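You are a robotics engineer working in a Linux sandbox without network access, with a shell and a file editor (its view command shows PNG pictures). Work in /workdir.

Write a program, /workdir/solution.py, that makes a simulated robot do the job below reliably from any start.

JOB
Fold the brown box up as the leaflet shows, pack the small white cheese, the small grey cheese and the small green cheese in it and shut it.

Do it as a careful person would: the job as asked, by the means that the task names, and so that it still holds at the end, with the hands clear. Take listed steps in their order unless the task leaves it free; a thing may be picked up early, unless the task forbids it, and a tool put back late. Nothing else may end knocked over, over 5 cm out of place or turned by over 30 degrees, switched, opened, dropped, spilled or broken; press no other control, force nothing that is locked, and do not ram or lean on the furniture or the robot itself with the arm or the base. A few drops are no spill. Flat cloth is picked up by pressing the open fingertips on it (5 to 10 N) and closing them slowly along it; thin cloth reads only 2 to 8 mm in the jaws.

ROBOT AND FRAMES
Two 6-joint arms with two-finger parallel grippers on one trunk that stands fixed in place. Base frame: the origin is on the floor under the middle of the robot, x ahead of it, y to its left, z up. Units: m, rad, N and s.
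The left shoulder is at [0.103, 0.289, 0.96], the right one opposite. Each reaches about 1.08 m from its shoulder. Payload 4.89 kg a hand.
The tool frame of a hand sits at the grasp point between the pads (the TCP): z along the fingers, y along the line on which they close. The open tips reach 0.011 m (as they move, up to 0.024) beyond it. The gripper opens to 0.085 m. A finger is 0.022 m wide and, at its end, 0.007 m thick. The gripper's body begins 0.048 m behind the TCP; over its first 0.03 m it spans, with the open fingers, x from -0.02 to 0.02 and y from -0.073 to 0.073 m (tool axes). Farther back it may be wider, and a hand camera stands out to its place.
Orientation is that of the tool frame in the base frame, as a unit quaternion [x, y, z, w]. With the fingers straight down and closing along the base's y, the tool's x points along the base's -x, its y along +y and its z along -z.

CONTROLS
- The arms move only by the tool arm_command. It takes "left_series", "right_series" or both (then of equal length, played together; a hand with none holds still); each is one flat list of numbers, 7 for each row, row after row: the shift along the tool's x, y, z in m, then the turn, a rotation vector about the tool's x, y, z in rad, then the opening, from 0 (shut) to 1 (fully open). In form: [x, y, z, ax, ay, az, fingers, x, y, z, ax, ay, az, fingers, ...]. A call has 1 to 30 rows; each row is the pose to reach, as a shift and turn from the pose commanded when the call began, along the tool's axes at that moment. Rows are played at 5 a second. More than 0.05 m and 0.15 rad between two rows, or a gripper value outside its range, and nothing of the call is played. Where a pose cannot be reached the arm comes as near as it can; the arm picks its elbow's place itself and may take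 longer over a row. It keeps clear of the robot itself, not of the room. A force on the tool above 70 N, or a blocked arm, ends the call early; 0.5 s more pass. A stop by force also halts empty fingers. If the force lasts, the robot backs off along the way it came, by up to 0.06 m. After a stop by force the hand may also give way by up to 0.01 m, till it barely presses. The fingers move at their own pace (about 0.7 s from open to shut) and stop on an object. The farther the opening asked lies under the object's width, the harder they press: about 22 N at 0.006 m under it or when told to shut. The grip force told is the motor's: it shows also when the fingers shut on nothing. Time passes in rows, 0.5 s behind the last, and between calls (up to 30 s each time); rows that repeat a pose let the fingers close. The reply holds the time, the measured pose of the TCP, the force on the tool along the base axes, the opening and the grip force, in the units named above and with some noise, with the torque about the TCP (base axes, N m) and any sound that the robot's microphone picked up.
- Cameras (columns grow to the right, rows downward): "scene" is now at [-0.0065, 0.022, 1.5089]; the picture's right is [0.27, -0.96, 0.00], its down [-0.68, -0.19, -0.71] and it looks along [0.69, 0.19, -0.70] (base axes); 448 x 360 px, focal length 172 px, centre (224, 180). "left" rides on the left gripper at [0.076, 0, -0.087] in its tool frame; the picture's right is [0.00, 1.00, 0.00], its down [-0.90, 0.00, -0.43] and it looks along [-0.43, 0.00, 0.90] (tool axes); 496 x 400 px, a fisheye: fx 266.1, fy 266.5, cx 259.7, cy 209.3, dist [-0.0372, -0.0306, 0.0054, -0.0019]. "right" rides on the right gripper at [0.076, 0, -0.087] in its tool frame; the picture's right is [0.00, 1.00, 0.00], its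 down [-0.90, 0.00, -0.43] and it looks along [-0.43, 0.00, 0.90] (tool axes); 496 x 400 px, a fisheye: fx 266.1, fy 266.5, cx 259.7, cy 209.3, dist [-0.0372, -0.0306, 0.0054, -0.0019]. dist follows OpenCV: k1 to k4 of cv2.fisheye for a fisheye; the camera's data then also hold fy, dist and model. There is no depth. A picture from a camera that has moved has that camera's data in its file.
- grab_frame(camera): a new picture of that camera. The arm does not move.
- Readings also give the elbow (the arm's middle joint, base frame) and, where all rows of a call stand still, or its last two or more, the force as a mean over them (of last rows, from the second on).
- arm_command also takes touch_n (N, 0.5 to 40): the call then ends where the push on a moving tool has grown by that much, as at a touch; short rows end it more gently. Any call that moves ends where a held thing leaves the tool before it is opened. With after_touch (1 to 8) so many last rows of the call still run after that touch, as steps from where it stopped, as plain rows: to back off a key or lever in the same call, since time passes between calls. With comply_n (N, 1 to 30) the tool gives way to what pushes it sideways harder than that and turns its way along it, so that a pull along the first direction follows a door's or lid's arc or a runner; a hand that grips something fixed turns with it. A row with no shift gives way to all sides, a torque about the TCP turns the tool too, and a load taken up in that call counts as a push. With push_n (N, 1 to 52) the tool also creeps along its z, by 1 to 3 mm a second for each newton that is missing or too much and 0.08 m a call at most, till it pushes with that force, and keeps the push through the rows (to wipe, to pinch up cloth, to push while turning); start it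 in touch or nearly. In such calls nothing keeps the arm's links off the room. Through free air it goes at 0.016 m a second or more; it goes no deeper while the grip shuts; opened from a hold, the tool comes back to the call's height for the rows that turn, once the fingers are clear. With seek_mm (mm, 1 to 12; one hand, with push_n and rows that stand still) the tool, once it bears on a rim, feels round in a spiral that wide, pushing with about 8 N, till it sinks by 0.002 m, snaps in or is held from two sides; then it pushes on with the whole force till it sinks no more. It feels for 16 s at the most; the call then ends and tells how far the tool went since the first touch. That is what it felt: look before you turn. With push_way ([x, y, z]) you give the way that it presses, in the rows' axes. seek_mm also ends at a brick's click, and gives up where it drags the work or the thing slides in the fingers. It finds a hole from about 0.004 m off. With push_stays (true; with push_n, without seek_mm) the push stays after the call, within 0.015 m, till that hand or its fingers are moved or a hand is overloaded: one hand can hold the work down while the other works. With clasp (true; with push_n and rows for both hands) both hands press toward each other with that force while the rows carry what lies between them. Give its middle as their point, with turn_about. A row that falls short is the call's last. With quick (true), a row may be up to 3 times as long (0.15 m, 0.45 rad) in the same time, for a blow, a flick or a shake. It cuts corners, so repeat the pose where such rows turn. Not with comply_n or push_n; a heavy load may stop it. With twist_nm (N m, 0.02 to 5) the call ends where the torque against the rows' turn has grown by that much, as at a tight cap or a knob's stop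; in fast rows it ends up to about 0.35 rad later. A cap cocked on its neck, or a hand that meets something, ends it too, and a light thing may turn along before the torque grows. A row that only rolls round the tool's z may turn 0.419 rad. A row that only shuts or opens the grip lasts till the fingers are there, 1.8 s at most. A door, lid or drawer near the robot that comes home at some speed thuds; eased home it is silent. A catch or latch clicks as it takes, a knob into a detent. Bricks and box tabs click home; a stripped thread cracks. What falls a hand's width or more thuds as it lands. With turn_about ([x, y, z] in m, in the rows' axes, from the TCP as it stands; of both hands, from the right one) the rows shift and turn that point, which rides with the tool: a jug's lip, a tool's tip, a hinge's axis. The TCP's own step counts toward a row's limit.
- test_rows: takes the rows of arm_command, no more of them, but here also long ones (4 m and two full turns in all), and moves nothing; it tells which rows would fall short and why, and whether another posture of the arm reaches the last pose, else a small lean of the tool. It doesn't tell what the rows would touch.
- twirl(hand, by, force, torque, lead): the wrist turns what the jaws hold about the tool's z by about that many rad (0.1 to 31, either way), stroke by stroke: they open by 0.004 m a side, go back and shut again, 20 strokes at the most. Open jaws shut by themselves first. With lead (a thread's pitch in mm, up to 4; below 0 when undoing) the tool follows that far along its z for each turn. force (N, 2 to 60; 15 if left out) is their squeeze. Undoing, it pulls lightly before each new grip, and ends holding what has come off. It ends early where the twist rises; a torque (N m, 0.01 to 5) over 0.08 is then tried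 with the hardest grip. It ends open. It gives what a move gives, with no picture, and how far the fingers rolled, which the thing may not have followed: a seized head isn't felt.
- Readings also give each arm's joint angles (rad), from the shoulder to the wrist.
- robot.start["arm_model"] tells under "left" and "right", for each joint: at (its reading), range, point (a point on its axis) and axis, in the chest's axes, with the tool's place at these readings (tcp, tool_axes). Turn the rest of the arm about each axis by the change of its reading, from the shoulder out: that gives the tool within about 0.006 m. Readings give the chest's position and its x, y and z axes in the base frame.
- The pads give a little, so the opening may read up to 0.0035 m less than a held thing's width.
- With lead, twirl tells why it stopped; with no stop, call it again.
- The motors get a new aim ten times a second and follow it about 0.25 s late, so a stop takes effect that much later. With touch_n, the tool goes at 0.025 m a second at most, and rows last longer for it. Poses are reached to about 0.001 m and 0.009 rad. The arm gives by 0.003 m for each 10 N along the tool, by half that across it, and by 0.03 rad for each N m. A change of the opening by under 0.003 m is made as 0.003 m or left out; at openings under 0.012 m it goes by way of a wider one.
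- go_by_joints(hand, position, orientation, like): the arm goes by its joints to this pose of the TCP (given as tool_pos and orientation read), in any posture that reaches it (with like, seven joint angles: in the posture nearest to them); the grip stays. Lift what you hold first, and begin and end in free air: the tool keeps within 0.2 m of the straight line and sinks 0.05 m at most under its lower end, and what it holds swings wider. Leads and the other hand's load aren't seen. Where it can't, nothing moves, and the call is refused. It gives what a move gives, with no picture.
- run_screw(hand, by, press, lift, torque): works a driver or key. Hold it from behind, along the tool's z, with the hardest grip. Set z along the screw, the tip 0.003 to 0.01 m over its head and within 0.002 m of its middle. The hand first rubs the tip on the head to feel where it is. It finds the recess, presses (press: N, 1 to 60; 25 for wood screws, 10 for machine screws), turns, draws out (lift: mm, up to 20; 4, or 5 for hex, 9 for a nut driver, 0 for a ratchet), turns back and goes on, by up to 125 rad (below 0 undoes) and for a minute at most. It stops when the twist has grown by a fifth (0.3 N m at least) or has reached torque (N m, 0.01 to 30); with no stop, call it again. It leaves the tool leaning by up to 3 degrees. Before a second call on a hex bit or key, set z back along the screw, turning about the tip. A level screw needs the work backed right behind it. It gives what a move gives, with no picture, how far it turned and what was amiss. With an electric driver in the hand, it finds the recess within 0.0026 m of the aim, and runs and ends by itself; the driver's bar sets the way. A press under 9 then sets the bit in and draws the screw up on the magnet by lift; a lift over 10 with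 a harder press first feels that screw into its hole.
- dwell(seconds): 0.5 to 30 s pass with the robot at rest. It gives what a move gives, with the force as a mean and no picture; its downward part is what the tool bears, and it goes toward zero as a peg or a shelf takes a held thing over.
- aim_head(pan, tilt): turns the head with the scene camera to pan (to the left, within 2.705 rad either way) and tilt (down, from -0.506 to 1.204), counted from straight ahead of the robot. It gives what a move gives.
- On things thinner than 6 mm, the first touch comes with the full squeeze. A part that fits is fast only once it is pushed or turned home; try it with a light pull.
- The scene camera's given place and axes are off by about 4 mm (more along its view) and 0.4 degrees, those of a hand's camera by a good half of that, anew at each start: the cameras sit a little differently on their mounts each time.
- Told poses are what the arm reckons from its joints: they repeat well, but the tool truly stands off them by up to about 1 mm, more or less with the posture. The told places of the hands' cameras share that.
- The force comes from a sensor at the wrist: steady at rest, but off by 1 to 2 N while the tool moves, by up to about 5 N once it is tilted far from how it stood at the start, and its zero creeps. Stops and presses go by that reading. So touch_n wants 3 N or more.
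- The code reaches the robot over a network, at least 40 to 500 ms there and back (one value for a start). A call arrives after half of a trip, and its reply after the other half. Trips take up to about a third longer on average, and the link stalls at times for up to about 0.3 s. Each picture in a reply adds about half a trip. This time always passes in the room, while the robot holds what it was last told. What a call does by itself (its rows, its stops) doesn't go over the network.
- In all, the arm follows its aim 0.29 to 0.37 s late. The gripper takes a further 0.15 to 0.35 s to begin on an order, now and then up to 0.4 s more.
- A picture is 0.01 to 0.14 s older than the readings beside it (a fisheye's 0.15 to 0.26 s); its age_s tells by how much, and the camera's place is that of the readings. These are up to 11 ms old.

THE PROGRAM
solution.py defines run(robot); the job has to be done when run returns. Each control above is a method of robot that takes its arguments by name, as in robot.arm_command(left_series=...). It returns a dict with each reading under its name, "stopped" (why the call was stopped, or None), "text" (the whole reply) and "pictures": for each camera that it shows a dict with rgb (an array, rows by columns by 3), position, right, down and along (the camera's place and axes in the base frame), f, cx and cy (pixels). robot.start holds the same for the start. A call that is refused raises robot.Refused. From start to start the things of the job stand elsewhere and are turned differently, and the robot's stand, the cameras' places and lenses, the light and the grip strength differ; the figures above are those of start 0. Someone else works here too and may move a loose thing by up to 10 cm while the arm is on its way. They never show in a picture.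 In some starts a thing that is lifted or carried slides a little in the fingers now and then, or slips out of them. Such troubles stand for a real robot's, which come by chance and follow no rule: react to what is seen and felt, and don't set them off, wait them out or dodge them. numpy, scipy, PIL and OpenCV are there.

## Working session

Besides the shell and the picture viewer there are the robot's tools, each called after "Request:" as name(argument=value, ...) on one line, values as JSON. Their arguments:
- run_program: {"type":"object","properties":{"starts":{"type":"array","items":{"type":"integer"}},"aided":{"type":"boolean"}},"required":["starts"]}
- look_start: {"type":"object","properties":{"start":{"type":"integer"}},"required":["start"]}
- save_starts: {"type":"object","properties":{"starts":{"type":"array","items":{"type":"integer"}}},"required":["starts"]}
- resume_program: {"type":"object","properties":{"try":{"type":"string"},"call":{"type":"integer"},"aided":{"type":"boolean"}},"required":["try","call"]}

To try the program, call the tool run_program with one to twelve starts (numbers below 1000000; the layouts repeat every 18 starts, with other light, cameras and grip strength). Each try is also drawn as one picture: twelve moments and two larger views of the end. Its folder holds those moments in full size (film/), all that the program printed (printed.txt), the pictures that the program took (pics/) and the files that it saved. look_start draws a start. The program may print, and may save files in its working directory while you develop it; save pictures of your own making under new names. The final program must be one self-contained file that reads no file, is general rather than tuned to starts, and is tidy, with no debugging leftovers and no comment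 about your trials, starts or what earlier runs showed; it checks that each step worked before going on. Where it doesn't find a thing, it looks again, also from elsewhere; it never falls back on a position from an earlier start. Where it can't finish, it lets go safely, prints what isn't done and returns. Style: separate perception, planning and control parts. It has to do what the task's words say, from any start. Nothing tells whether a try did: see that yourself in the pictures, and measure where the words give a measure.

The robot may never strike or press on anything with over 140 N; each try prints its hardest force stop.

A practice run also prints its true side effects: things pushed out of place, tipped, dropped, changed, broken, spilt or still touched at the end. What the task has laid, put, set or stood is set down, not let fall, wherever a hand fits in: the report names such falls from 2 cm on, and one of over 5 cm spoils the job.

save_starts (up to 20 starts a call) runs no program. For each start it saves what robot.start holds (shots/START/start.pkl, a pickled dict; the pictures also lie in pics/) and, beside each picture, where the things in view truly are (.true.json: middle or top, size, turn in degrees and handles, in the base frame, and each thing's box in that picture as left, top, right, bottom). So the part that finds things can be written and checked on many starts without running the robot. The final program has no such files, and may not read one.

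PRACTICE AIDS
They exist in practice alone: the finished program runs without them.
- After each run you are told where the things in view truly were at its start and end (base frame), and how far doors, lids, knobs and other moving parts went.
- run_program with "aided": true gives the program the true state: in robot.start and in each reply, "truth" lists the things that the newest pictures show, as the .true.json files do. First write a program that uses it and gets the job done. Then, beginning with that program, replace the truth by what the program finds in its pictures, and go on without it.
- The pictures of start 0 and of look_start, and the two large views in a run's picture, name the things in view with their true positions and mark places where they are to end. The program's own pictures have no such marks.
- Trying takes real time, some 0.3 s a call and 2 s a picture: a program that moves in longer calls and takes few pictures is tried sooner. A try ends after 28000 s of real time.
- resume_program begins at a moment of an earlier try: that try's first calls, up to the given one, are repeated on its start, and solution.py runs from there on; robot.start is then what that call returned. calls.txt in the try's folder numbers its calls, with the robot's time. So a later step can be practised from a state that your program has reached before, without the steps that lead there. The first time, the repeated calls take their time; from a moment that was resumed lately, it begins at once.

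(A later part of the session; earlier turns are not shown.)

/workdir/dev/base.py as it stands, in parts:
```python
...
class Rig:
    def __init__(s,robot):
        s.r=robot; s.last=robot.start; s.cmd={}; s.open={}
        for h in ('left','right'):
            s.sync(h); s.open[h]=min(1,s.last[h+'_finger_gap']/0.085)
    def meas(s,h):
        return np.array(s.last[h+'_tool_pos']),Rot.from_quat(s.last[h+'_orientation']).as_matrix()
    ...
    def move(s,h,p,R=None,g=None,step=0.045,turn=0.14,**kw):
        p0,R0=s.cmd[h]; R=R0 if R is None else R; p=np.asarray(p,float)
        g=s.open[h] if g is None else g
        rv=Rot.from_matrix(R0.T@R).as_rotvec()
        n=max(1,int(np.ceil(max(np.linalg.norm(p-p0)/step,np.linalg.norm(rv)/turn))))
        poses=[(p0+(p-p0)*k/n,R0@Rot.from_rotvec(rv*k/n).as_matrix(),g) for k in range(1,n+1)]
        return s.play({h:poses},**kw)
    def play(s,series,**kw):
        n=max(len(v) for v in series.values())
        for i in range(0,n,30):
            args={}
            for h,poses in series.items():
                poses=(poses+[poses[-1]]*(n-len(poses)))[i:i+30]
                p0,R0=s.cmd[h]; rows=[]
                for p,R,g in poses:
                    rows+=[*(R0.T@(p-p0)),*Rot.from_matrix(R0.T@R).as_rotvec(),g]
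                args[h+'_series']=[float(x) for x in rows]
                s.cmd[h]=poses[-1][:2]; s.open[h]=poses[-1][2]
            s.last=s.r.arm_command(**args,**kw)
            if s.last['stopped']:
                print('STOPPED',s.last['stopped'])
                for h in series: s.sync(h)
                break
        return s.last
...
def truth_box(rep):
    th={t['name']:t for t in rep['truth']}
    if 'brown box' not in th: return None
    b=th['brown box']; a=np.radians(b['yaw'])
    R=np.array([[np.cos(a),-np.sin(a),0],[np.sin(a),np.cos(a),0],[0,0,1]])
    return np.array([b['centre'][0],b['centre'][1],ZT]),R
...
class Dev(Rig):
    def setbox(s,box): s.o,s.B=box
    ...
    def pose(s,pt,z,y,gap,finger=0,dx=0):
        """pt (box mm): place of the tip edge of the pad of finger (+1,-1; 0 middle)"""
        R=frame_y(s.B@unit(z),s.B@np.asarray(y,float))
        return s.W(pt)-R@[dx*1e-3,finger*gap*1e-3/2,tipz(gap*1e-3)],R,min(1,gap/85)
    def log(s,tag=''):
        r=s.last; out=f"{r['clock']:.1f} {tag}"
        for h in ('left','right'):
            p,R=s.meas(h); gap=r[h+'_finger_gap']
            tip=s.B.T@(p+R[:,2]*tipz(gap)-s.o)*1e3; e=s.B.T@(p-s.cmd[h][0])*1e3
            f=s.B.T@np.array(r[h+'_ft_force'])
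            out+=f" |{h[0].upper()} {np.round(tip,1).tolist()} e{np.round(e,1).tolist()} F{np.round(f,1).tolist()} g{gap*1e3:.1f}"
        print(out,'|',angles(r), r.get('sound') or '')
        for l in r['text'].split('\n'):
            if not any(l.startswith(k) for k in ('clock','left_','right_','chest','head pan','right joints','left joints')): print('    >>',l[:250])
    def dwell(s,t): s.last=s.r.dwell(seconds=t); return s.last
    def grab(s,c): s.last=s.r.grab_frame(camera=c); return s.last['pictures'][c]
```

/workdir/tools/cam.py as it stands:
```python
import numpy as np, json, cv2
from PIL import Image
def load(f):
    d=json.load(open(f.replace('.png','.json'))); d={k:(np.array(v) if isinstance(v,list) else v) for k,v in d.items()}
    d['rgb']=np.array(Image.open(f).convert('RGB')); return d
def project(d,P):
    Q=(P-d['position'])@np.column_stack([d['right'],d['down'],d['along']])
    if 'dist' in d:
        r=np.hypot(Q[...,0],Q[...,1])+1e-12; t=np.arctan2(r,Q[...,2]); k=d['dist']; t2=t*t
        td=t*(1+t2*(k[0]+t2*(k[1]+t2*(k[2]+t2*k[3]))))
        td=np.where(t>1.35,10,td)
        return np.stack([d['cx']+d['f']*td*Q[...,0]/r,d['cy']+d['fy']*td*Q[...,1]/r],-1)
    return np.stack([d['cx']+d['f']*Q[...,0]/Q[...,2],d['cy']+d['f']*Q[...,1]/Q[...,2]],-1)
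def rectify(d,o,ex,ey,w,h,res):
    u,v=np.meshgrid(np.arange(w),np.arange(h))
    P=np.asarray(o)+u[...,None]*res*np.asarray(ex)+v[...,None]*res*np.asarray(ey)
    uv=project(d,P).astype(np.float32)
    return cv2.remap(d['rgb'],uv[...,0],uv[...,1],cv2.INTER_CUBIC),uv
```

View /workdir/view/a.png

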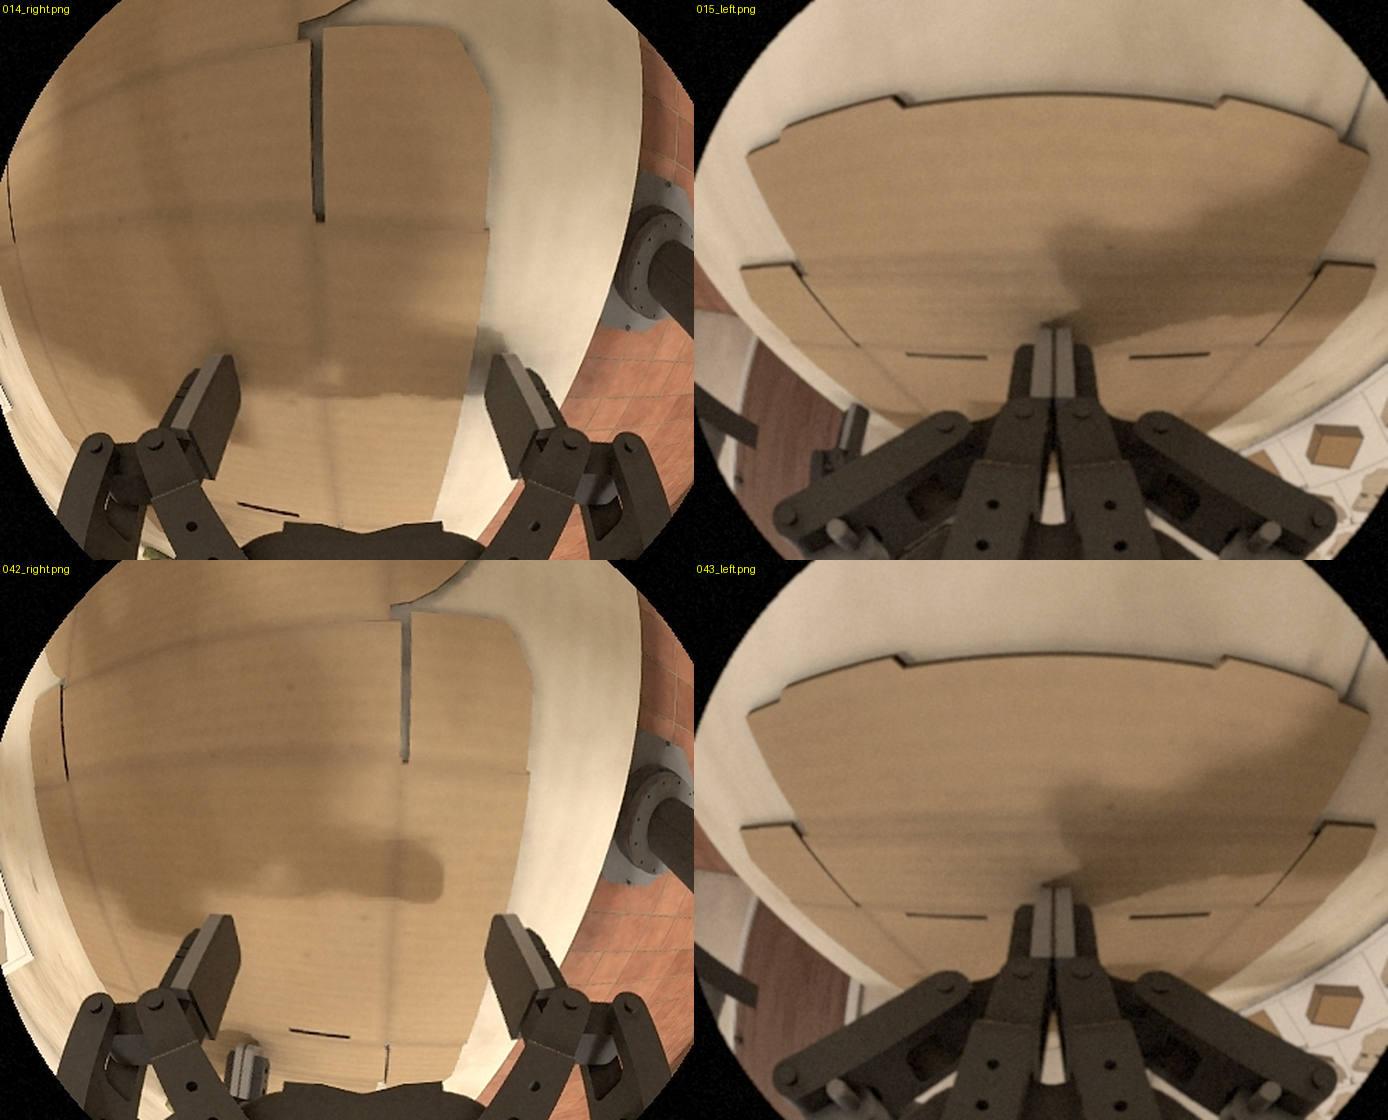

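```bash
cd /workdir; python3 - <<'E'
s=open('dev/base.py').read()
s=s.replace("def grab(s,c): s.last=s.r.grab_frame(camera=c); return s.last['pictures'][c]","def grab(s,c): r=s.r.grab_frame(camera=c); s.last={**s.last,**r}; return r['pictures'][c]")
s=s.replace("def log(s,tag=''):","def log(s,tag='',hands=('left','right')):").replace("""        for h in ('left','right'):
            p,R=s.meas(h); gap""","""        for h in hands:
            p,R=s.meas(h); gap""")
s=s.replace("print('STOPPED',s.last['stopped'])","pass").replace("l[:250]","l[:130]")
s=s.replace("{np.round(tip,1).tolist()} e{np.round(e,1).tolist()} F{np.round(f,1).tolist()}","{fm(tip)} e{fm(e)} F{fm(f)}")
s+='''
def fm(v): return '('+' '.join(f'{x:.1f}' for x in v)+')'
'''
open('dev/base.py','w').write(s)
E
cat > dev/t2.py <<'E'
def run(robot):
    g=Dev(robot); g.setbox(truth_box(robot.start)); print(g.o,g.B[0])
    d=np.radians
    zl=[0,np.sin(d(20)),-np.cos(d(20))]
    g.move('left',*g.pose([0,-60,80],zl,[-1,0,0],0))
    g.move('left',*g.pose([0,-60,12],zl,[-1,0,0],0)); g.log('L near')
    g.move('left',*g.pose([0,-60,-5],zl,[-1,0,0],0),touch_n=4); g.log('L touch')
    g.play({'left':[(*g.cmd['left'],0)]*8},push_n=20,push_stays=True); g.log('push')
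    g.dwell(1); g.log()
    a=d(3); zr=[-np.sin(a),0,-np.cos(a)]
    P=lambda x,z: g.pose([x,30,z],zr,[1,0,0],85,1)
    g.move('right',*P(142,80)); g.log('R above')
    g.move('right',*P(142,8)); g.log('R near')
    g.move('right',*P(142,-5),touch_n=3); g.log('R table')
    g.dwell(1); g.log()
    g.move('right',*P(142,0.3)); g.dwell(1); g.log('R up')
    for x in (137,135,134,133,132,131,130):
        g.move('right',*P(x,0.3)); g.dwell(0.5); g.log(f'x={x}')
    g.grab('right')
    for th in (4,8,15,25,35,45):
        g.move('right',*P(86.5+44*np.cos(d(th)),0.3+44*np.sin(d(th)))); g.dwell(0.5); g.log(f'th={th}')
    g.grab('right'); g.grab('left'); g.log()
E
cat dev/base.py dev/t2.py > solution.py
```

```text
(no output)
```

Request:
run_program(starts=[1], aided=true)

```text
start 1: the program ran to its end; ended at 52 s after 40 calls; force stops 0; side effects: cheese box is still touched; picture: runs/005_start1/film.png
truly, at the start (base frame, m): brown box middle [0.817, -0.061, 0.741], turned -175.0 degrees; small white cheese middle [0.675, 0.325, 0.749], turned 68.0 degrees; brown box inside top [0.818, -0.063, 0.743], turned -175.0 degrees; small grey cheese middle [0.921, 0.363, 0.749], turned 90.0 degrees; small green cheese middle [0.927, 0.251, 0.749], turned 88.0 degrees; brown box right side middle [0.707, -0.071, 0.741], turned to 0.0 degrees (shut 90.0, open 0.0); brown box right back ear middle [0.716, -0.176, 0.741], turned to 0.0 degrees (shut 90.0, open 0.0); brown box right front ear middle [0.697, 0.036, 0.741], turned to -0.0 degrees (shut 90.0, open 0.0); brown box right lid wing middle [0.735, -0.279, 0.741], turned to 0.0 degrees (shut 90.0, open 0.0); brown box inner wall middle [0.803, 0.1, 0.741], turned to 0.0 degrees (shut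 90.0, open 0.0); brown box back wall middle [0.827, -0.167, 0.741], turned to -0.0 degrees (shut 90.0, open 0.0); brown box wall top middle [0.806, 0.073, 0.741], turned to -0.0 degrees (shut 90.0, open 0.0); brown box lid middle [0.835, -0.268, 0.741], turned to 0.0 degrees (shut 90.0, open 0.0); brown box front wall middle [0.808, 0.045, 0.741], turned to -0.0 degrees (shut 90.0, open 0.0)
truly, at the end (base frame, m): brown box middle [0.82, -0.063, 0.741], turned -175.0 degrees; brown box inside top [0.82, -0.065, 0.743], turned -175.0 degrees; small green cheese middle [0.927, 0.251, 0.749], turned 88.0 degrees; brown box front wall middle [0.81, 0.043, 0.741], turned to 0.0 degrees (shut 90.0, open 0.0); brown box right side middle [0.71, -0.074, 0.741], turned to 0.0 degrees (shut 90.0, open 0.0); brown box wall top middle [0.808, 0.07, 0.742], turned to -0.0 degrees (shut 90.0, open 0.0); brown box right back ear middle [0.72, -0.179, 0.742], turned to 0.0 degrees (shut 90.0, open 0.0); brown box inner wall middle [0.805, 0.098, 0.742], turned to -0.0 degrees (shut 90.0, open 0.0); brown box back wall middle [0.83, -0.169, 0.741], turned to 0.0 degrees (shut 90.0, open 0.0); brown box right front ear middle [0.7, 0.033, 0.742], turned to 0.0 degrees (shut 90.0, open 0.0); brown box left front ear middle [0.921, 0.054, 0.742], turned to 0.0 degrees (shut 90.0, open 0.0); brown box left side middle [0.931, -0.053, 0.741], turned to 0.0 degrees (shut 90.0, open 0.0); brown box right lid wing middle [0.739, -0.282, 0.741], turned to 0.0 degrees (shut 90.0, open 0.0); brown box lid middle [0.839, -0.27, 0.741], turned to -0.0 degrees (shut 90.0, open 0.0); brown box left back ear middle [0.941, -0.158, 0.742], turned to 0.0 degrees (shut 90.0, open 0.0); brown box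 left lid wing middle [0.94, -0.263, 0.742], turned to 0.0 degrees (shut 90.0, open 0.0)
truly, parts that move: brown box right side turns from 90 (shut) to 0 (open) degrees: 0 at the start, 0 to 5.3 on the way, 0 at the end; brown box right back ear turns from 90 (shut) to 0 (open) degrees: 0 at the start, 0 to 0 on the way, 0 at the end; brown box right front ear turns from 90 (shut) to 0 (open) degrees: -0 at the start, -0 to -0 on the way, 0 at the end; brown box right lid wing turns from 90 (shut) to 0 (open) degrees: 0 at the start, 0 to 0 on the way, 0 at the end; brown box inner wall turns from 90 (shut) to 0 (open) degrees: 0 at the start, 0 to 0 on the way, -0 at the end; brown box back wall turns from 90 (shut) to 0 (open) degrees: -0 at the start, -0 to -0 on the way, 0 at the end; brown box wall top turns from 90 (shut) to 0 (open) degrees: -0 at the start, -0 to -0 on the way, -0 at the end; brown box lid turns from 90 (shut) to 0 (open) degrees: 0 at the start, 0 to 0 on the way, -0 at the end
58.1 5.3) e(-0.9 1.8 -0.6) F(3.9 -5.9 18.6) g0.0 |R (99.1 30.6 2.7) e(-0.4 0.5 0.0) F(0.7 -1.0 0.1) g85.3 |  box=[0.819, -0.063, 0.741],-175.0,0 
23.1 x=137 |L (-1.3 -58.1 5.3) e(-0.9 1.8 -0.6) F(3.6 -5.9 18.2) g0.0 |R (94.0 30.1 2.3) e(-0.6 0.1 -0.4) F(0.8 -1.6 0.6) g85.3 |  box=[0.819, -0.063, 0.741],-175.0,0 
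25.4 x=135 |L (-1.5 -57.8 5.2) e(-1.1 2.1 -0.7) F(3.5 -5.5 18.4) g0.0 |R (92.0 30.9 2.8) e(-0.5 0.8 0.1) F(0.8 -1.0 -0.4) g85.3 |  box=[0.819, -0.063, 0.741],-175.0,0 
27.7 x=134 |L (-1.5 -57.7 5.2) e(-1.1 2.2 -0.7) F(3.6 -5.3 18.2) g0.0 |R (91.7 30.9 2.2) e(0.1 0.9 -0.5) F(0.2 -0.9 0.2) g85.3 |  box=[0.819, -0.063, 0.741],-175.0,0 
29.9 x=133 |L (-1.6 -57.7 5.2) e(-1.2 2.2 -0.7) F(3.3 -5.2 18.5) g0.0 |R (90.9 30.6 2.5) e(0.3 0.5 -0.2) F(3.2 0.3 -0.3) g85.3 |  box=[0.819, -0.063, 0.741],-175.0,0 
32.2 x=132 |L (-1.7 -57.6 5.2) e(-1.3 2.2 -0.7) F(3.1 -5.2 18.1) g0.0 |R (90.6 30.6 2.3) e(1.0 0.6 -0.4) F(5.7 0.7 1.7) g85.3 |  box=[0.819, -0.063, 0.741],-175.0,0 
34.5 x=131 |L (-2.1 -57.5 5.5) e(-1.7 2.4 -0.4) F(1.9 -5.2 19.6) g0.0 |R (90.0 31.0 2.4) e(1.4 0.9 -0.3) F(6.8 1.7 0.5) g85.3 |  box=[0.82, -0.063, 0.741],-175.0,0 
36.8 x=130 |L (-2.2 -57.5 5.5) e(-1.8 2.4 -0.4) F(1.5 -5.0 19.6) g0.0 |R (89.7 31.2 2.4) e(2.0 1.2 -0.4) F(8.0 1.6 2.7) g85.6 |  box=[0.82, -0.063, 0.741],-175.0,0 
39.4 th=4 |L (-2.4 -57.3 5.5) e(-2.0 2.5 -0.4) F(1.6 -4.9 19.4) g0.0 |R (89.2 31.5 4.0) e(1.2 1.4 -1.8) F(5.6 1.1 -0.8) g85.3 | Rs=2 box=[0.82, -0.063, 0.741],-175.0,0 
41.7 th=8 |L (-2.6 -57.4 5.5) e(-2.1 2.5 -0.4) F(0.9 -4.6 19.4) g0.0 |R (88.7 31.1 7.2) e(1.0 1.0 -1.6) F(4.7 0.9 -1.1) g85.3 | Rs=5 box=[0.82, -0.063, 0.741],-175.0,0 
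44.0 th=15 |L (-2.5 -57.3 5.5) e(-2.1 2.6 -0.4) F(1.2 -4.3 19.9) g0.0 |R (86.3 30.6 13.3) e(-0.3 0.5 -0.8) F(0.0 -0.6 0.0) g85.3 |  box=[0.82, -0.063, 0.741],-175.0,0 
46.3 th=25 |L (-2.5 -57.3 5.5) e(-2.1 2.6 -0.4) F(1.1 -4.4 19.7) g0.0 |R (84.1 31.2 20.8) e(0.1 1.1 -0.5) F(-0.2 -0.2 0.3) g85.3 |  box=[0.82, -0.063, 0.741],-175.0,0 
48.6 th=35 |L (-2.5 -57.2 5.5) e(-2.1 2.7 -0.4) F(0.9 -4.1 19.7) g0.0 |R (80.0 30.6 27.6) e(-0.1 0.5 -0.3) F(0.3 0.1 -0.4) g85.3 |  box=[0.82, -0.063, 0.741],-175.0,0 
50.9 th=45 |L (-2.5 -57.2 5.5) e(-2.1 2.7 -0.4) F(1.1 -4.3 19.3) g0.0 |R (75.0 31.0 33.1) e(-0.2 0.9 -0.7) F(0.5 -1.3 -1.1) g85.3 |  box=[0.82, -0.063, 0.741],-175.0,0 
50.9  |L (-2.5 -57.2 5.5) e(-2.1 2.7 -0.4) F(1.1 -4.3 19.3) g0.0 |R (75.0 31.0 33.1) e(-0.2 0.9 -0.7) F(0.5 -1.3 -1.1) g85.3 |  box=[0.82, -0.063, 0.741],-175.0,0 
    >> taken
```

```bash
cd /workdir; cat $(ls -d runs/* | tail -1)/printed.txt | head -22 | cut -c1-200
```

```text
[ 0.817 -0.061  0.74 ] [-0.9961947   0.08715574  0.        ]
4.2 L near |L (0.2 -60.2 12.8) e(0.1 -0.1 0.8) F(1.0 -0.4 0.1) g0.0 |R (245.2 53.2 282.4) e(0.1 -0.0 0.1) F(0.2 -0.6 0.3) g85.3 |  box=[0.817, -0.061, 0.741],-175.0,0 
5.7 L touch |L (-0.2 -59.8 5.9) e(0.0 0.0 0.0) F(1.2 -0.5 1.4) g0.0 |R (245.1 53.2 282.3) e(0.0 0.0 0.0) F(0.4 -0.6 0.9) g85.3 |  box=[0.817, -0.061, 0.741],-175.0,0 
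    >> stopped in row 1 (left hand): the force on the tool changed by as much as was asked; the commanded pose now lies on the row's line
8.2 push |L (-1.0 -58.6 5.3) e(-0.7 1.3 -0.6) F(5.1 -7.5 18.7) g0.0 |R (245.6 53.1 282.8) e(0.5 -0.1 0.5) F(0.5 -0.8 1.0) g85.3 |  box=[0.818, -0.062, 0.741],-175.0,0 
10.0  |L (-1.0 -58.5 5.3) e(-0.7 1.4 -0.6) F(5.0 -7.3 18.9) g0.0 |R (245.6 53.1 282.8) e(0.5 -0.1 0.5) F(0.1 -0.7 1.0) g85.3 |  box=[0.818, -0.062, 0.741],-175.0,0 
13.3 R above |L (-1.1 -58.4 5.3) e(-0.8 1.5 -0.6) F(4.6 -6.7 18.4) g0.0 |R (100.3 30.2 82.6) e(0.7 0.2 0.2) F(0.8 -0.7 0.1) g85.3 |  box=[0.818, -0.062, 0.741],-175.0,0 
14.6 R near |L (-1.2 -58.3 5.3) e(-0.9 1.6 -0.6) F(4.3 -6.6 19.0) g0.0 |R (99.8 29.6 10.2) e(0.2 -0.3 -0.2) F(0.4 -0.1 0.5) g85.3 |  box=[0.818, -0.062, 0.741],-175.0,0 
16.1 R table |L (-1.2 -58.3 5.3) e(-0.9 1.6 -0.6) F(4.2 -6.6 18.5) g0.0 |R (100.4 29.1 2.3) e(0.0 0.0 0.0) F(-0.2 -0.7 0.3) g85.3 |  box=[0.819, -0.063, 0.741],-175.0,0 
    >> stopped in row 1 (right hand): the force on the tool changed by as much as was asked; the commanded pose now lies on the row's lin
17.8  |L (-1.2 -58.2 5.3) e(-0.9 1.7 -0.6) F(4.3 -6.2 18.2) g0.0 |R (99.8 29.9 2.2) e(-0.5 0.8 -0.1) F(-0.3 -1.7 1.2) g85.3 |  box=[0.819, -0.063, 0.741],-175.0,0 
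20.6 R up |L (-1.3 -58.1 5.3) e(-0.9 1.8 -0.6) F(3.9 -5.9 18.6) g0.0 |R (99.1 30.6 2.7) e(-0.4 0.5 0.0) F(0.7 -1.0 0.1) g85.3 |  box=[0.819, -0.063, 0.741],-175.0,0 
23.1 x=137 |L (-1.3 -58.1 5.3) e(-0.9 1.8 -0.6) F(3.6 -5.9 18.2) g0.0 |R (94.0 30.1 2.3) e(-0.6 0.1 -0.4) F(0.8 -1.6 0.6) g85.3 |  box=[0.819, -0.063, 0.741],-175.0,0 
25.4 x=135 |L (-1.5 -57.8 5.2) e(-1.1 2.1 -0.7) F(3.5 -5.5 18.4) g0.0 |R (92.0 30.9 2.8) e(-0.5 0.8 0.1) F(0.8 -1.0 -0.4) g85.3 |  box=[0.819, -0.063, 0.741],-175.0,0 
27.7 x=134 |L (-1.5 -57.7 5.2) e(-1.1 2.2 -0.7) F(3.6 -5.3 18.2) g0.0 |R (91.7 30.9 2.2) e(0.1 0.9 -0.5) F(0.2 -0.9 0.2) g85.3 |  box=[0.819, -0.063, 0.741],-175.0,0 
29.9 x=133 |L (-1.6 -57.7 5.2) e(-1.2 2.2 -0.7) F(3.3 -5.2 18.5) g0.0 |R (90.9 30.6 2.5) e(0.3 0.5 -0.2) F(3.2 0.3 -0.3) g85.3 |  box=[0.819, -0.063, 0.741],-175.0,0 
32.2 x=132 |L (-1.7 -57.6 5.2) e(-1.3 2.2 -0.7) F(3.1 -5.2 18.1) g0.0 |R (90.6 30.6 2.3) e(1.0 0.6 -0.4) F(5.7 0.7 1.7) g85.3 |  box=[0.819, -0.063, 0.741],-175.0,0 
34.5 x=131 |L (-2.1 -57.5 5.5) e(-1.7 2.4 -0.4) F(1.9 -5.2 19.6) g0.0 |R (90.0 31.0 2.4) e(1.4 0.9 -0.3) F(6.8 1.7 0.5) g85.3 |  box=[0.82, -0.063, 0.741],-175.0,0 
36.8 x=130 |L (-2.2 -57.5 5.5) e(-1.8 2.4 -0.4) F(1.5 -5.0 19.6) g0.0 |R (89.7 31.2 2.4) e(2.0 1.2 -0.4) F(8.0 1.6 2.7) g85.6 |  box=[0.82, -0.063, 0.741],-175.0,0 
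39.4 th=4 |L (-2.4 -57.3 5.5) e(-2.0 2.5 -0.4) F(1.6 -4.9 19.4) g0.0 |R (89.2 31.5 4.0) e(1.2 1.4 -1.8) F(5.6 1.1 -0.8) g85.3 | Rs=2 box=[0.82, -0.063, 0.741],-175.0,0 
41.7 th=8 |L (-2.6 -57.4 5.5) e(-2.1 2.5 -0.4) F(0.9 -4.6 19.4) g0.0 |R (88.7 31.1 7.2) e(1.0 1.0 -1.6) F(4.7 0.9 -1.1) g85.3 | Rs=5 box=[0.82, -0.063, 0.741],-175.0,0 
44.0 th=15 |L (-2.5 -57.3 5.5) e(-2.1 2.6 -0.4) F(1.2 -4.3 19.9) g0.0 |R (86.3 30.6 13.3) e(-0.3 0.5 -0.8) F(0.0 -0.6 0.0) g85.3 |  box=[0.82, -0.063, 0.741],-175.0,0 
```

```bash
cd /workdir; cat > dev/t2.py <<'E'
def run(robot):
    g=Dev(robot); g.setbox(truth_box(robot.start))
    d=np.radians
    zl=[0,np.sin(d(0)),-np.cos(d(0))]
    g.move('left',*g.pose([0,-110,80],zl,[-1,0,0],0))
    g.move('left',*g.pose([0,-110,10],zl,[-1,0,0],0))
    g.move('left',*g.pose([0,-110,-5],zl,[-1,0,0],0),touch_n=4)
    g.play({'left':[(*g.cmd['left'],0)]*8},push_n=30,push_stays=True); g.log('push')
    a=d(3); zr=[-np.sin(a),0,-np.cos(a)]
    P=lambda x,z: g.pose([x,30,z],zr,[1,0,0],85,1)
    g.move('right',*P(142,80)); g.log('R above')
    g.move('right',*P(142,8))
    g.move('right',*P(142,-5),touch_n=3); g.log('R table')
    g.move('right',*P(139,0.2))
    g.move('right',*P(128,0.2),touch_n=8); g.log('edge')
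    r=43.5
    g.play({'right':[P(86.5+r+0.5,0.2)]+[P(86.5+r*np.cos(d(th)),0.2+r*np.sin(d(th))) for th in (0,10,20,30,40,50)]}); g.log('arc')
    g.dwell(1); g.log()
    g.move('right',*P(150,60)); g.log('away')
    g.dwell(3); g.log()
    g.grab('right'); g.grab('left')
E
cat dev/base.py dev/t2.py > solution.py
```

```text
(no output)
```

Request:
run_program(starts=[1], aided=true)

```text
start 1: the program ran to its end; ended at 27 s after 15 calls; force stops 0; side effects: cheese box front is still touched; picture: runs/006_start1/film.png
truly, at the start (base frame, m): brown box middle [0.817, -0.061, 0.741], turned -175.0 degrees; small white cheese middle [0.675, 0.325, 0.749], turned 68.0 degrees; brown box inside top [0.818, -0.063, 0.743], turned -175.0 degrees; small grey cheese middle [0.921, 0.363, 0.749], turned 90.0 degrees; small green cheese middle [0.927, 0.251, 0.749], turned 88.0 degrees; brown box right side middle [0.707, -0.071, 0.741], turned to 0.0 degrees (shut 90.0, open 0.0); brown box right back ear middle [0.716, -0.176, 0.741], turned to 0.0 degrees (shut 90.0, open 0.0); brown box right front ear middle [0.697, 0.036, 0.741], turned to -0.0 degrees (shut 90.0, open 0.0); brown box right lid wing middle [0.735, -0.279, 0.741], turned to 0.0 degrees (shut 90.0, open 0.0); brown box inner wall middle [0.803, 0.1, 0.741], turned to 0.0 degrees (shut 90.0, open 0.0); brown box back wall middle [0.827, -0.167, 0.741], turned to -0.0 degrees (shut 90.0, open 0.0); brown box wall top middle [0.806, 0.073, 0.741], turned to -0.0 degrees (shut 90.0, open 0.0); brown box lid middle [0.835, -0.268, 0.741], turned to 0.0 degrees (shut 90.0, open 0.0); brown box front wall middle [0.808, 0.045, 0.741], turned to -0.0 degrees (shut 90.0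, open 0.0)
truly, at the end (base frame, m): brown box middle [0.821, -0.061, 0.742], turned -174.0 degrees; brown box inside top [0.821, -0.063, 0.743], turned -174.0 degrees; brown box front wall middle [0.81, 0.045, 0.741], turned to 0.0 degrees (shut 90.0, open 0.0); brown box wall top middle [0.808, 0.072, 0.741], turned to 0.7 degrees (shut 90.0, open 0.0); brown box inner wall middle [0.805, 0.1, 0.742], turned to -0.0 degrees (shut 90.0, open 0.0); brown box right side middle [0.71, -0.072, 0.742], turned to 0.0 degrees (shut 90.0, open 0.0); brown box right back ear middle [0.72, -0.177, 0.742], turned to 0.0 degrees (shut 90.0, open 0.0); brown box right front ear middle [0.7, 0.035, 0.742], turned to 1.1 degrees (shut 90.0, open 0.0); brown box left front ear middle [0.921, 0.057, 0.742], turned to 1.0 degrees (shut 90.0, open 0.0); brown box back wall middle [0.831, -0.167, 0.742], turned to -0.4 degrees (shut 90.0, open 0.0); brown box left side middle [0.931, -0.05, 0.742], turned to 0.0 degrees (shut 90.0, open 0.0); brown box right lid wing middle [0.741, -0.28, 0.742], turned to 0.0 degrees (shut 90.0, open 0.0); brown box lid middle [0.841, -0.267, 0.742], turned to 0.3 degrees (shut 90.0, open 0.0); brown box left back ear middle [0.941, -0.156, 0.742], turned to -0.0 degrees (shut 90.0, open 0.0); brown box left lid wing middle [0.941, -0.261, 0.742], turned to 0.0 degrees (shut 90.0, open 0.0); brown box lid flap middle [0.85, -0.363, 0.742], turned to -0.0 degrees (shut 90.0, open 0.0)
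truly, parts that move: brown box right side turns from 90 (shut) to 0 (open) degrees: 0 at the start, 0 to 0 on the way, 0 at the end; brown box right back ear turns from 90 (shut) to 0 (open) degrees: 0 at the start, 0 to 0 on the way, 0 at the end; brown box right front ear turns from 90 (shut) to 0 (open) degrees: -0 at the start, -0 to 1.1 on the way, 1.1 at the end; brown box right lid wing turns from 90 (shut) to 0 (open) degrees: 0 at the start, 0 to 0 on the way, 0 at the end; brown box inner wall turns from 90 (shut) to 0 (open) degrees: 0 at the start, 0 to 0 on the way, -0 at the end; brown box back wall turns from 90 (shut) to 0 (open) degrees: -0 at the start, -0.4 to -0 on the way, -0.4 at the end; brown box wall top turns from 90 (shut) to 0 (open) degrees: -0 at the start, -0 to 0.7 on the way, 0.7 at the end; brown box lid turns from 90 (shut) to 0 (open) degrees: 0 at the start, 0 to 0.3 on the way, 0.3 at the end
8.2 push |L (-0.3 -109.7 1.6) e(0.1 -0.2 -0.7) F(9.0 -5.1 30.1) g0.0 |R (245.9 53.2 283.0) e(0.8 -0.1 0.7) F(0.5 -0.1 0.2) g85.3 |  box=[0.817, -0.061, 0.741],-175.0,0 
11.5 R above |L (-0.4 -109.7 1.6) e(-0.0 -0.2 -0.7) F(8.5 -4.9 30.0) g0.0 |R (100.1 29.8 82.5) e(0.5 -0.2 0.1) F(-0.1 -1.2 0.9) g85.3 | wt=1 box=[0.818, -0.061, 0.741],-175.0,0 
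15.2 R table |L (-0.4 -109.6 1.6) e(-0.0 -0.1 -0.7) F(8.4 -4.6 30.1) g0.0 |R (99.2 29.7 2.3) e(0.0 0.0 0.0) F(0.6 -0.6 0.8) g85.3 | wt=1 box=[0.818, -0.061, 0.742],-175.0,0 
    >> stopped in row 1 (right hand): the force on the tool changed by as much as was asked; the commanded pose now lies on the row's lin
17.8 edge |L (-2.1 -109.3 1.5) e(-1.6 0.1 -0.8) F(3.2 -3.2 28.5) g0.0 |R (90.3 30.9 2.1) e(0.0 0.0 0.0) F(-0.2 0.0 1.8) g85.3 | wt=1 box=[0.82, -0.061, 0.742],-175.0,0 
    >> stopped in row 1 (right hand): the force on the tool changed by as much as was asked; the commanded pose now lies on the row's lin
20.1 arc |L (-2.4 -109.1 1.5) e(-1.9 0.3 -0.8) F(2.5 -3.1 28.7) g0.0 |R (72.5 29.6 36.5) e(0.6 -0.4 0.6) F(1.0 -1.0 0.2) g85.3 | Rfe=1 Lfe=1 wt=1 box=[0.821, -0.061, 0.742],-174.0,0 
21.8  |L (-2.4 -109.1 1.5) e(-1.9 0.3 -0.8) F(2.6 -2.7 28.3) g0.0 |R (72.7 29.6 36.2) e(0.8 -0.4 0.3) F(1.3 -0.8 0.1) g85.3 | Rfe=1 Lfe=1 wt=1 box=[0.821, -0.061, 0.742],-174.0,0 
22.9 away |L (-2.4 -109.1 1.5) e(-1.9 0.3 -0.8) F(1.9 -2.1 29.1) g0.0 |R (108.5 29.8 61.6) e(1.1 -0.2 -0.8) F(0.3 -0.5 -0.2) g85.3 | Rfe=1 Lfe=1 wt=1 box=[0.821, -0.061, 0.742],-174.0,0 
26.6  |L (-2.5 -109.1 1.5) e(-1.9 0.3 -0.8) F(2.4 -2.1 30.2) g0.0 |R (108.4 29.9 62.5) e(1.0 -0.1 0.1) F(0.0 -0.7 0.0) g85.3 | Rfe=1 Lfe=1 wt=1 box=[0.821, -0.061, 0.742],-174.0,0
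```

```bash
cd /workdir; cat > dev/t2.py <<'E'
def run(robot):
    g=Dev(robot); g.setbox(truth_box(robot.start))
    d=np.radians
    zl=[np.sin(d(10)),0,-np.cos(d(10))]
    H=lambda z,x=-60: g.pose([x,0,z],zl,[-1,0,0],0)
    g.move('left',*H(80))
    g.move('left',*H(10))
    g.move('left',*H(-5),touch_n=4); g.log('touch')
    g.move('left',*H(-6)); g.log('press')
    a=d(3); zr=[-np.sin(a),0,-np.cos(a)]
    P=lambda x,z: g.pose([x,0,z],zr,[1,0,0],85,1)
    g.move('right',*P(142,80)); g.log('R above')
    g.move('right',*P(142,8))
    g.move('right',*P(142,-5),touch_n=3); g.log('R table')
    g.move('right',*P(138,0.2))
    g.move('right',*P(127,0.2)); g.log('edge')
    r=40
    g.play({'right':[P(86.5+r*np.cos(d(th)),0.2+r*np.sin(d(th))) for th in (10,20)]}); g.log('arc')
    g.play({'right':[P(86.5+r*np.cos(d(th)),0.2+r*np.sin(d(th))) for th in (30,40,50)]}); g.log('arc')
    g.dwell(1); g.log()
    g.move('right',*P(150,60)); g.log('away')
    g.dwell(3); g.log()
    g.grab('right'); g.grab('left'); g.grab('scene')
E
cat dev/base.py dev/t2.py > solution.py
```

```text
(no output)
```

Request:
run_program(starts=[1], aided=true)

```text
start 1: the program ran to its end; ended at 26 s after 17 calls; force stops 0; side effects: none; picture: runs/007_start1/film.png
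truly, at the start (base frame, m): brown box middle [0.817, -0.061, 0.741], turned -175.0 degrees; small white cheese middle [0.675, 0.325, 0.749], turned 68.0 degrees; brown box inside top [0.818, -0.063, 0.743], turned -175.0 degrees; small grey cheese middle [0.921, 0.363, 0.749], turned 90.0 degrees; small green cheese middle [0.927, 0.251, 0.749], turned 88.0 degrees; brown box right side middle [0.707, -0.071, 0.741], turned to 0.0 degrees (shut 90.0, open 0.0); brown box right back ear middle [0.716, -0.176, 0.741], turned to 0.0 degrees (shut 90.0, open 0.0); brown box right front ear middle [0.697, 0.036, 0.741], turned to -0.0 degrees (shut 90.0, open 0.0); brown box right lid wing middle [0.735, -0.279, 0.741], turned to 0.0 degrees (shut 90.0, open 0.0); brown box inner wall middle [0.803, 0.1, 0.741], turned to 0.0 degrees (shut 90.0, open 0.0); brown box back wall middle [0.827, -0.167, 0.741], turned to -0.0 degrees (shut 90.0, open 0.0); brown box wall top middle [0.806, 0.073, 0.741], turned to -0.0 degrees (shut 90.0, open 0.0); brown box lid middle [0.835, -0.268, 0.741], turned to 0.0 degrees (shut 90.0, open 0.0); brown box front wall middle [0.808, 0.045, 0.741], turned to -0.0 degrees (shut 90.0, open 0.0)
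truly, at the end (base frame, m): brown box middle [0.825, -0.062, 0.742], turned -176.0 degrees; brown box inside top [0.825, -0.063, 0.743], turned -176.0 degrees; small grey cheese middle [0.921, 0.363, 0.749], turned 90.0 degrees; small green cheese middle [0.927, 0.251, 0.749], turned 88.0 degrees; brown box front wall middle [0.817, 0.044, 0.742], turned to -0.0 degrees (shut 90.0, open 0.0); brown box right side middle [0.714, -0.07, 0.742], turned to -0.0 degrees (shut 90.0, open 0.0); brown box wall top middle [0.815, 0.072, 0.742], turned to 0.0 degrees (shut 90.0, open 0.0); brown box inner wall middle [0.813, 0.099, 0.742], turned to 0.0 degrees (shut 90.0, open 0.0); brown box left front ear middle [0.927, 0.054, 0.742], turned to 0.0 degrees (shut 90.0, open 0.0); brown box left side middle [0.936, -0.053, 0.742], turned to 0.0 degrees (shut 90.0, open 0.0); brown box right back ear middle [0.722, -0.176, 0.742], turned to 0.0 degrees (shut 90.0, open 0.0); brown box right front ear middle [0.706, 0.037, 0.742], turned to 0.0 degrees (shut 90.0, open 0.0); brown box back wall middle [0.833, -0.168, 0.742], turned to -0.0 degrees (shut 90.0, open 0.0); brown box left back ear middle [0.944, -0.159, 0.742], turned to 0.0 degrees (shut 90.0, open 0.0); brown box right lid wing middle [0.74, -0.279, 0.742], turned to 0.0 degrees (shut 90.0, open 0.0); brown box lid middle [0.841, -0.268, 0.742], turned to 0.0 degrees (shut 90.0, open 0.0)
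truly, parts that move: brown box right side turns from 90 (shut) to 0 (open) degrees: 0 at the start, 0 to 0 on the way, -0 at the end; brown box right back ear turns from 90 (shut) to 0 (open) degrees: 0 at the start, 0 to 0 on the way, 0 at the end; brown box right front ear turns from 90 (shut) to 0 (open) degrees: -0 at the start, -0 to -0 on the way, 0 at the end; brown box right lid wing turns from 90 (shut) to 0 (open) degrees: 0 at the start, 0 to 0 on the way, 0 at the end; brown box inner wall turns from 90 (shut) to 0 (open) degrees: 0 at the start, 0 to 0 on the way, 0 at the end; brown box back wall turns from 90 (shut) to 0 (open) degrees: -0 at the start, -0 to -0 on the way, -0 at the end; brown box wall top turns from 90 (shut) to 0 (open) degrees: -0 at the start, -0 to -0 on the way, 0 at the end; brown box lid turns from 90 (shut) to 0 (open) degrees: 0 at the start, 0 to 0 on the way, 0 at the end
5.8 touch |L (-27.3 -65.9 17.9) e(33.4 -66.4 23.1) F(0.1 -0.4 0.1) g0.0 |R (245.1 53.2 282.3) e(0.0 0.0 0.0) F(0.1 -0.3 0.2) g85.3 |  box=[0.817, -0.061, 0.741],-175.0,0 
6.8 press |L (-28.3 -66.3 16.6) e(32.5 -66.8 22.8) F(-0.0 -0.4 0.0) g0.0 |R (245.1 53.2 282.3) e(0.0 0.0 0.0) F(0.2 -0.1 0.5) g85.3 |  box=[0.817, -0.061, 0.741],-175.0,0 
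10.1 R above |L (-28.2 -66.2 16.8) e(32.5 -66.7 23.0) F(-0.2 -1.0 -0.2) g0.0 |R (100.3 -0.4 82.3) e(0.7 -0.4 -0.1) F(-0.4 -0.2 0.0) g85.3 |  box=[0.817, -0.061, 0.741],-175.0,0 
12.9 R table |L (-28.2 -66.2 16.8) e(32.5 -66.7 23.0) F(0.1 -0.8 0.2) g0.0 |R (99.6 -0.3 2.0) e(0.0 0.0 0.0) F(-1.0 -0.1 0.3) g85.3 |  box=[0.817, -0.061, 0.741],-175.0,0 
    >> stopped in row 1 (right hand): the force on the tool changed by as much as was asked; the commanded pose now lies on the row's lin
15.0 edge |L (-28.2 -66.1 16.8) e(32.5 -66.6 23.0) F(0.0 -0.8 0.2) g0.0 |R (85.2 0.0 2.5) e(0.7 0.0 -0.1) F(1.2 -0.8 0.5) g85.3 |  box=[0.824, -0.062, 0.742],-176.0,0 
16.3 arc |L (-28.2 -66.2 16.8) e(32.5 -66.7 23.0) F(-0.1 -0.8 0.2) g0.0 |R (82.1 -0.1 16.2) e(0.6 -0.1 -0.1) F(0.1 -1.4 -0.3) g85.3 |  box=[0.825, -0.062, 0.742],-176.0,0 
17.7 arc |L (-28.1 -66.2 16.8) e(32.6 -66.7 23.0) F(-0.1 -0.9 0.3) g0.0 |R (69.6 -0.3 33.6) e(-0.1 -0.3 0.4) F(0.4 -0.2 0.3) g85.3 |  box=[0.825, -0.062, 0.742],-176.0,0 
19.5  |L (-28.2 -66.2 16.8) e(32.5 -66.7 23.0) F(0.1 -0.8 0.4) g0.0 |R (69.8 -0.4 33.4) e(0.1 -0.4 0.2) F(0.6 -0.5 0.1) g85.3 |  box=[0.825, -0.062, 0.742],-176.0,0 
20.7 away |L (-28.2 -66.1 16.7) e(32.5 -66.6 22.9) F(0.2 -0.7 -0.3) g0.0 |R (108.5 0.2 61.9) e(1.0 0.2 -0.5) F(-0.0 -0.4 -0.6) g85.3 |  box=[0.825, -0.062, 0.742],-176.0,0 
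24.4  |L (-28.1 -66.1 16.8) e(32.6 -66.6 23.0) F(0.5 -0.7 -0.1) g0.0 |R (108.2 0.3 61.9) e(0.7 0.3 -0.5) F(0.1 -0.3 0.2) g85.3 |  box=[0.825, -0.062, 0.742],-176.0,0
```

```bash
cd /workdir; cat > tools/kin.py <<'E'
import numpy as np, pickle
from scipy.spatial.transform import Rotation as Rot
def rot(a,t):
    K=np.array([[0,-a[2],a[1]],[a[2],0,-a[0]],[-a[1],a[0],0]]); return np.eye(3)+np.sin(t)*K+(1-np.cos(t))*K@K
class Arm:
    def __init__(s,m,chest=(0,0,0.96)):
        idx=[0,1,3,4,5,6]
        s.at=np.array(m['at'])[idx]; s.rng=np.array(m['range'])[idx]; s.pt=np.array(m['point'])[idx]+chest
        s.ax=np.array(m['axis'])[idx]; s.ax/=np.linalg.norm(s.ax,axis=1)[:,None]
        s.tcp=np.array(m['tcp'])+chest; s.R=Rot.from_matrix(np.array(m['tool_axes']).T).as_matrix()
    def fk(s,q):
        R=np.eye(3); t=np.zeros(3); P=[];A=[]
        for i in range(6):
            p=R@s.pt[i]+t; a=R@s.ax[i]; P.append(p);A.append(a)
            Q=rot(a,q[i]-s.at[i]); R=Q@R; t=Q@(t-p)+p
        return R@s.tcp+t,R@s.R,np.array(P),np.array(A)
    def ik(s,p,R,q=None,it=60):
        q=(s.at if q is None else q).copy()
        for _ in range(it):
            pc,Rc,P,A=s.fk(q); e=np.r_[p-pc,0.3*Rot.from_matrix(R@Rc.T).as_rotvec()]
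            if np.linalg.norm(e)<1e-4: break
            J=np.vstack([np.cross(A,pc-P).T,0.3*A.T])
            dq=J.T@np.linalg.solve(J@J.T+1e-4*np.eye(6),e); m=abs(dq).max()
            q=np.clip(q+dq*min(1,0.3/m),s.rng[:,0],s.rng[:,1])
        return q,np.linalg.norm(e)
def arms(start=0):
    d=pickle.load(open(f'/workdir/shots/{start}/start.pkl','rb'))
    return {h:Arm(d['arm_model'][h]) for h in ('left','right')}
E
cat > tools/top.py <<'E'
import sys,pickle; sys.path.insert(0,'/workdir/tools')
from cam import *
M=np.zeros((3*400,6*330,3),np.uint8)
ims=[]
for s in range(18):
    d=pickle.load(open(f'/workdir/shots/{s}/start.pkl','rb'))['pictures']['scene']
    res=0.0028; im,_=rectify(d,[1.25,0.55,0.74],[0,-1,0],[-1,0,0],450,270,res)
    im=np.ascontiguousarray(im)
    for x in (0.6,0.7,0.8,0.9,1.0,1.1):
        for y in np.arange(-0.6,0.51,0.1):
            cv2.circle(im,(int((0.55-y)/res),int((1.25-x)/res)),1 if abs(y)>1e-6 else 2,(0,0,255),-1)
    cv2.putText(im,str(s),(5,20),0,0.7,(255,255,0),2); ims.append(im)
ims+= [ims[0]*0]*2
Image.fromarray(np.vstack([np.hstack(ims[i*4:i*4+4]) for i in range(5)])).save('/workdir/view/a.png')
E
python3 tools/top.py; python3 - <<'E'
import sys; sys.path.insert(0,'/workdir/tools')
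from kin import *
A=arms()
for h in A:
    p,R,P,ax=A[h].fk(np.zeros(6)); print(h,np.round(P,4),np.round(ax,2),np.round(p,4),np.round(R,2),sep='\n')
E
```

```text
left
[[0.06   0.42   0.96  ]
 [0.06   0.282  0.96  ]
 [0.06   0.413  1.385 ]
 [0.06   0.413  1.7771]
 [0.06   0.286  1.7771]
 [0.16   0.1861 1.7771]]
[[ 0.  0. -1.]
 [ 0.  1.  0.]
 [ 0.  1. -0.]
 [-0. -1. -0.]
 [ 1. -0. -0.]
 [-0.  1. -0.]]
[0.16   0.044  1.7771]
[[-1. -0.  0.]
 [-0. -0. -1.]
 [ 0. -1.  0.]]
right
[[ 0.06   -0.42    0.96  ]
 [ 0.06   -0.282   0.96  ]
 [ 0.0601 -0.413   1.385 ]
 [ 0.0601 -0.4131  1.7769]
 [ 0.0601 -0.286   1.7769]
 [ 0.1601 -0.186   1.7768]]
[[ 0.  0.  1.]
 [ 0.  1.  0.]
 [ 0.  1.  0.]
 [-0. -1. -0.]
 [-1.  0.  0.]
 [-0.  1. -0.]]
[ 0.1601 -0.0439  1.7768]
[[-1. -0. -0.]
 [-0.  0.  1.]
 [-0.  1. -0.]]
```

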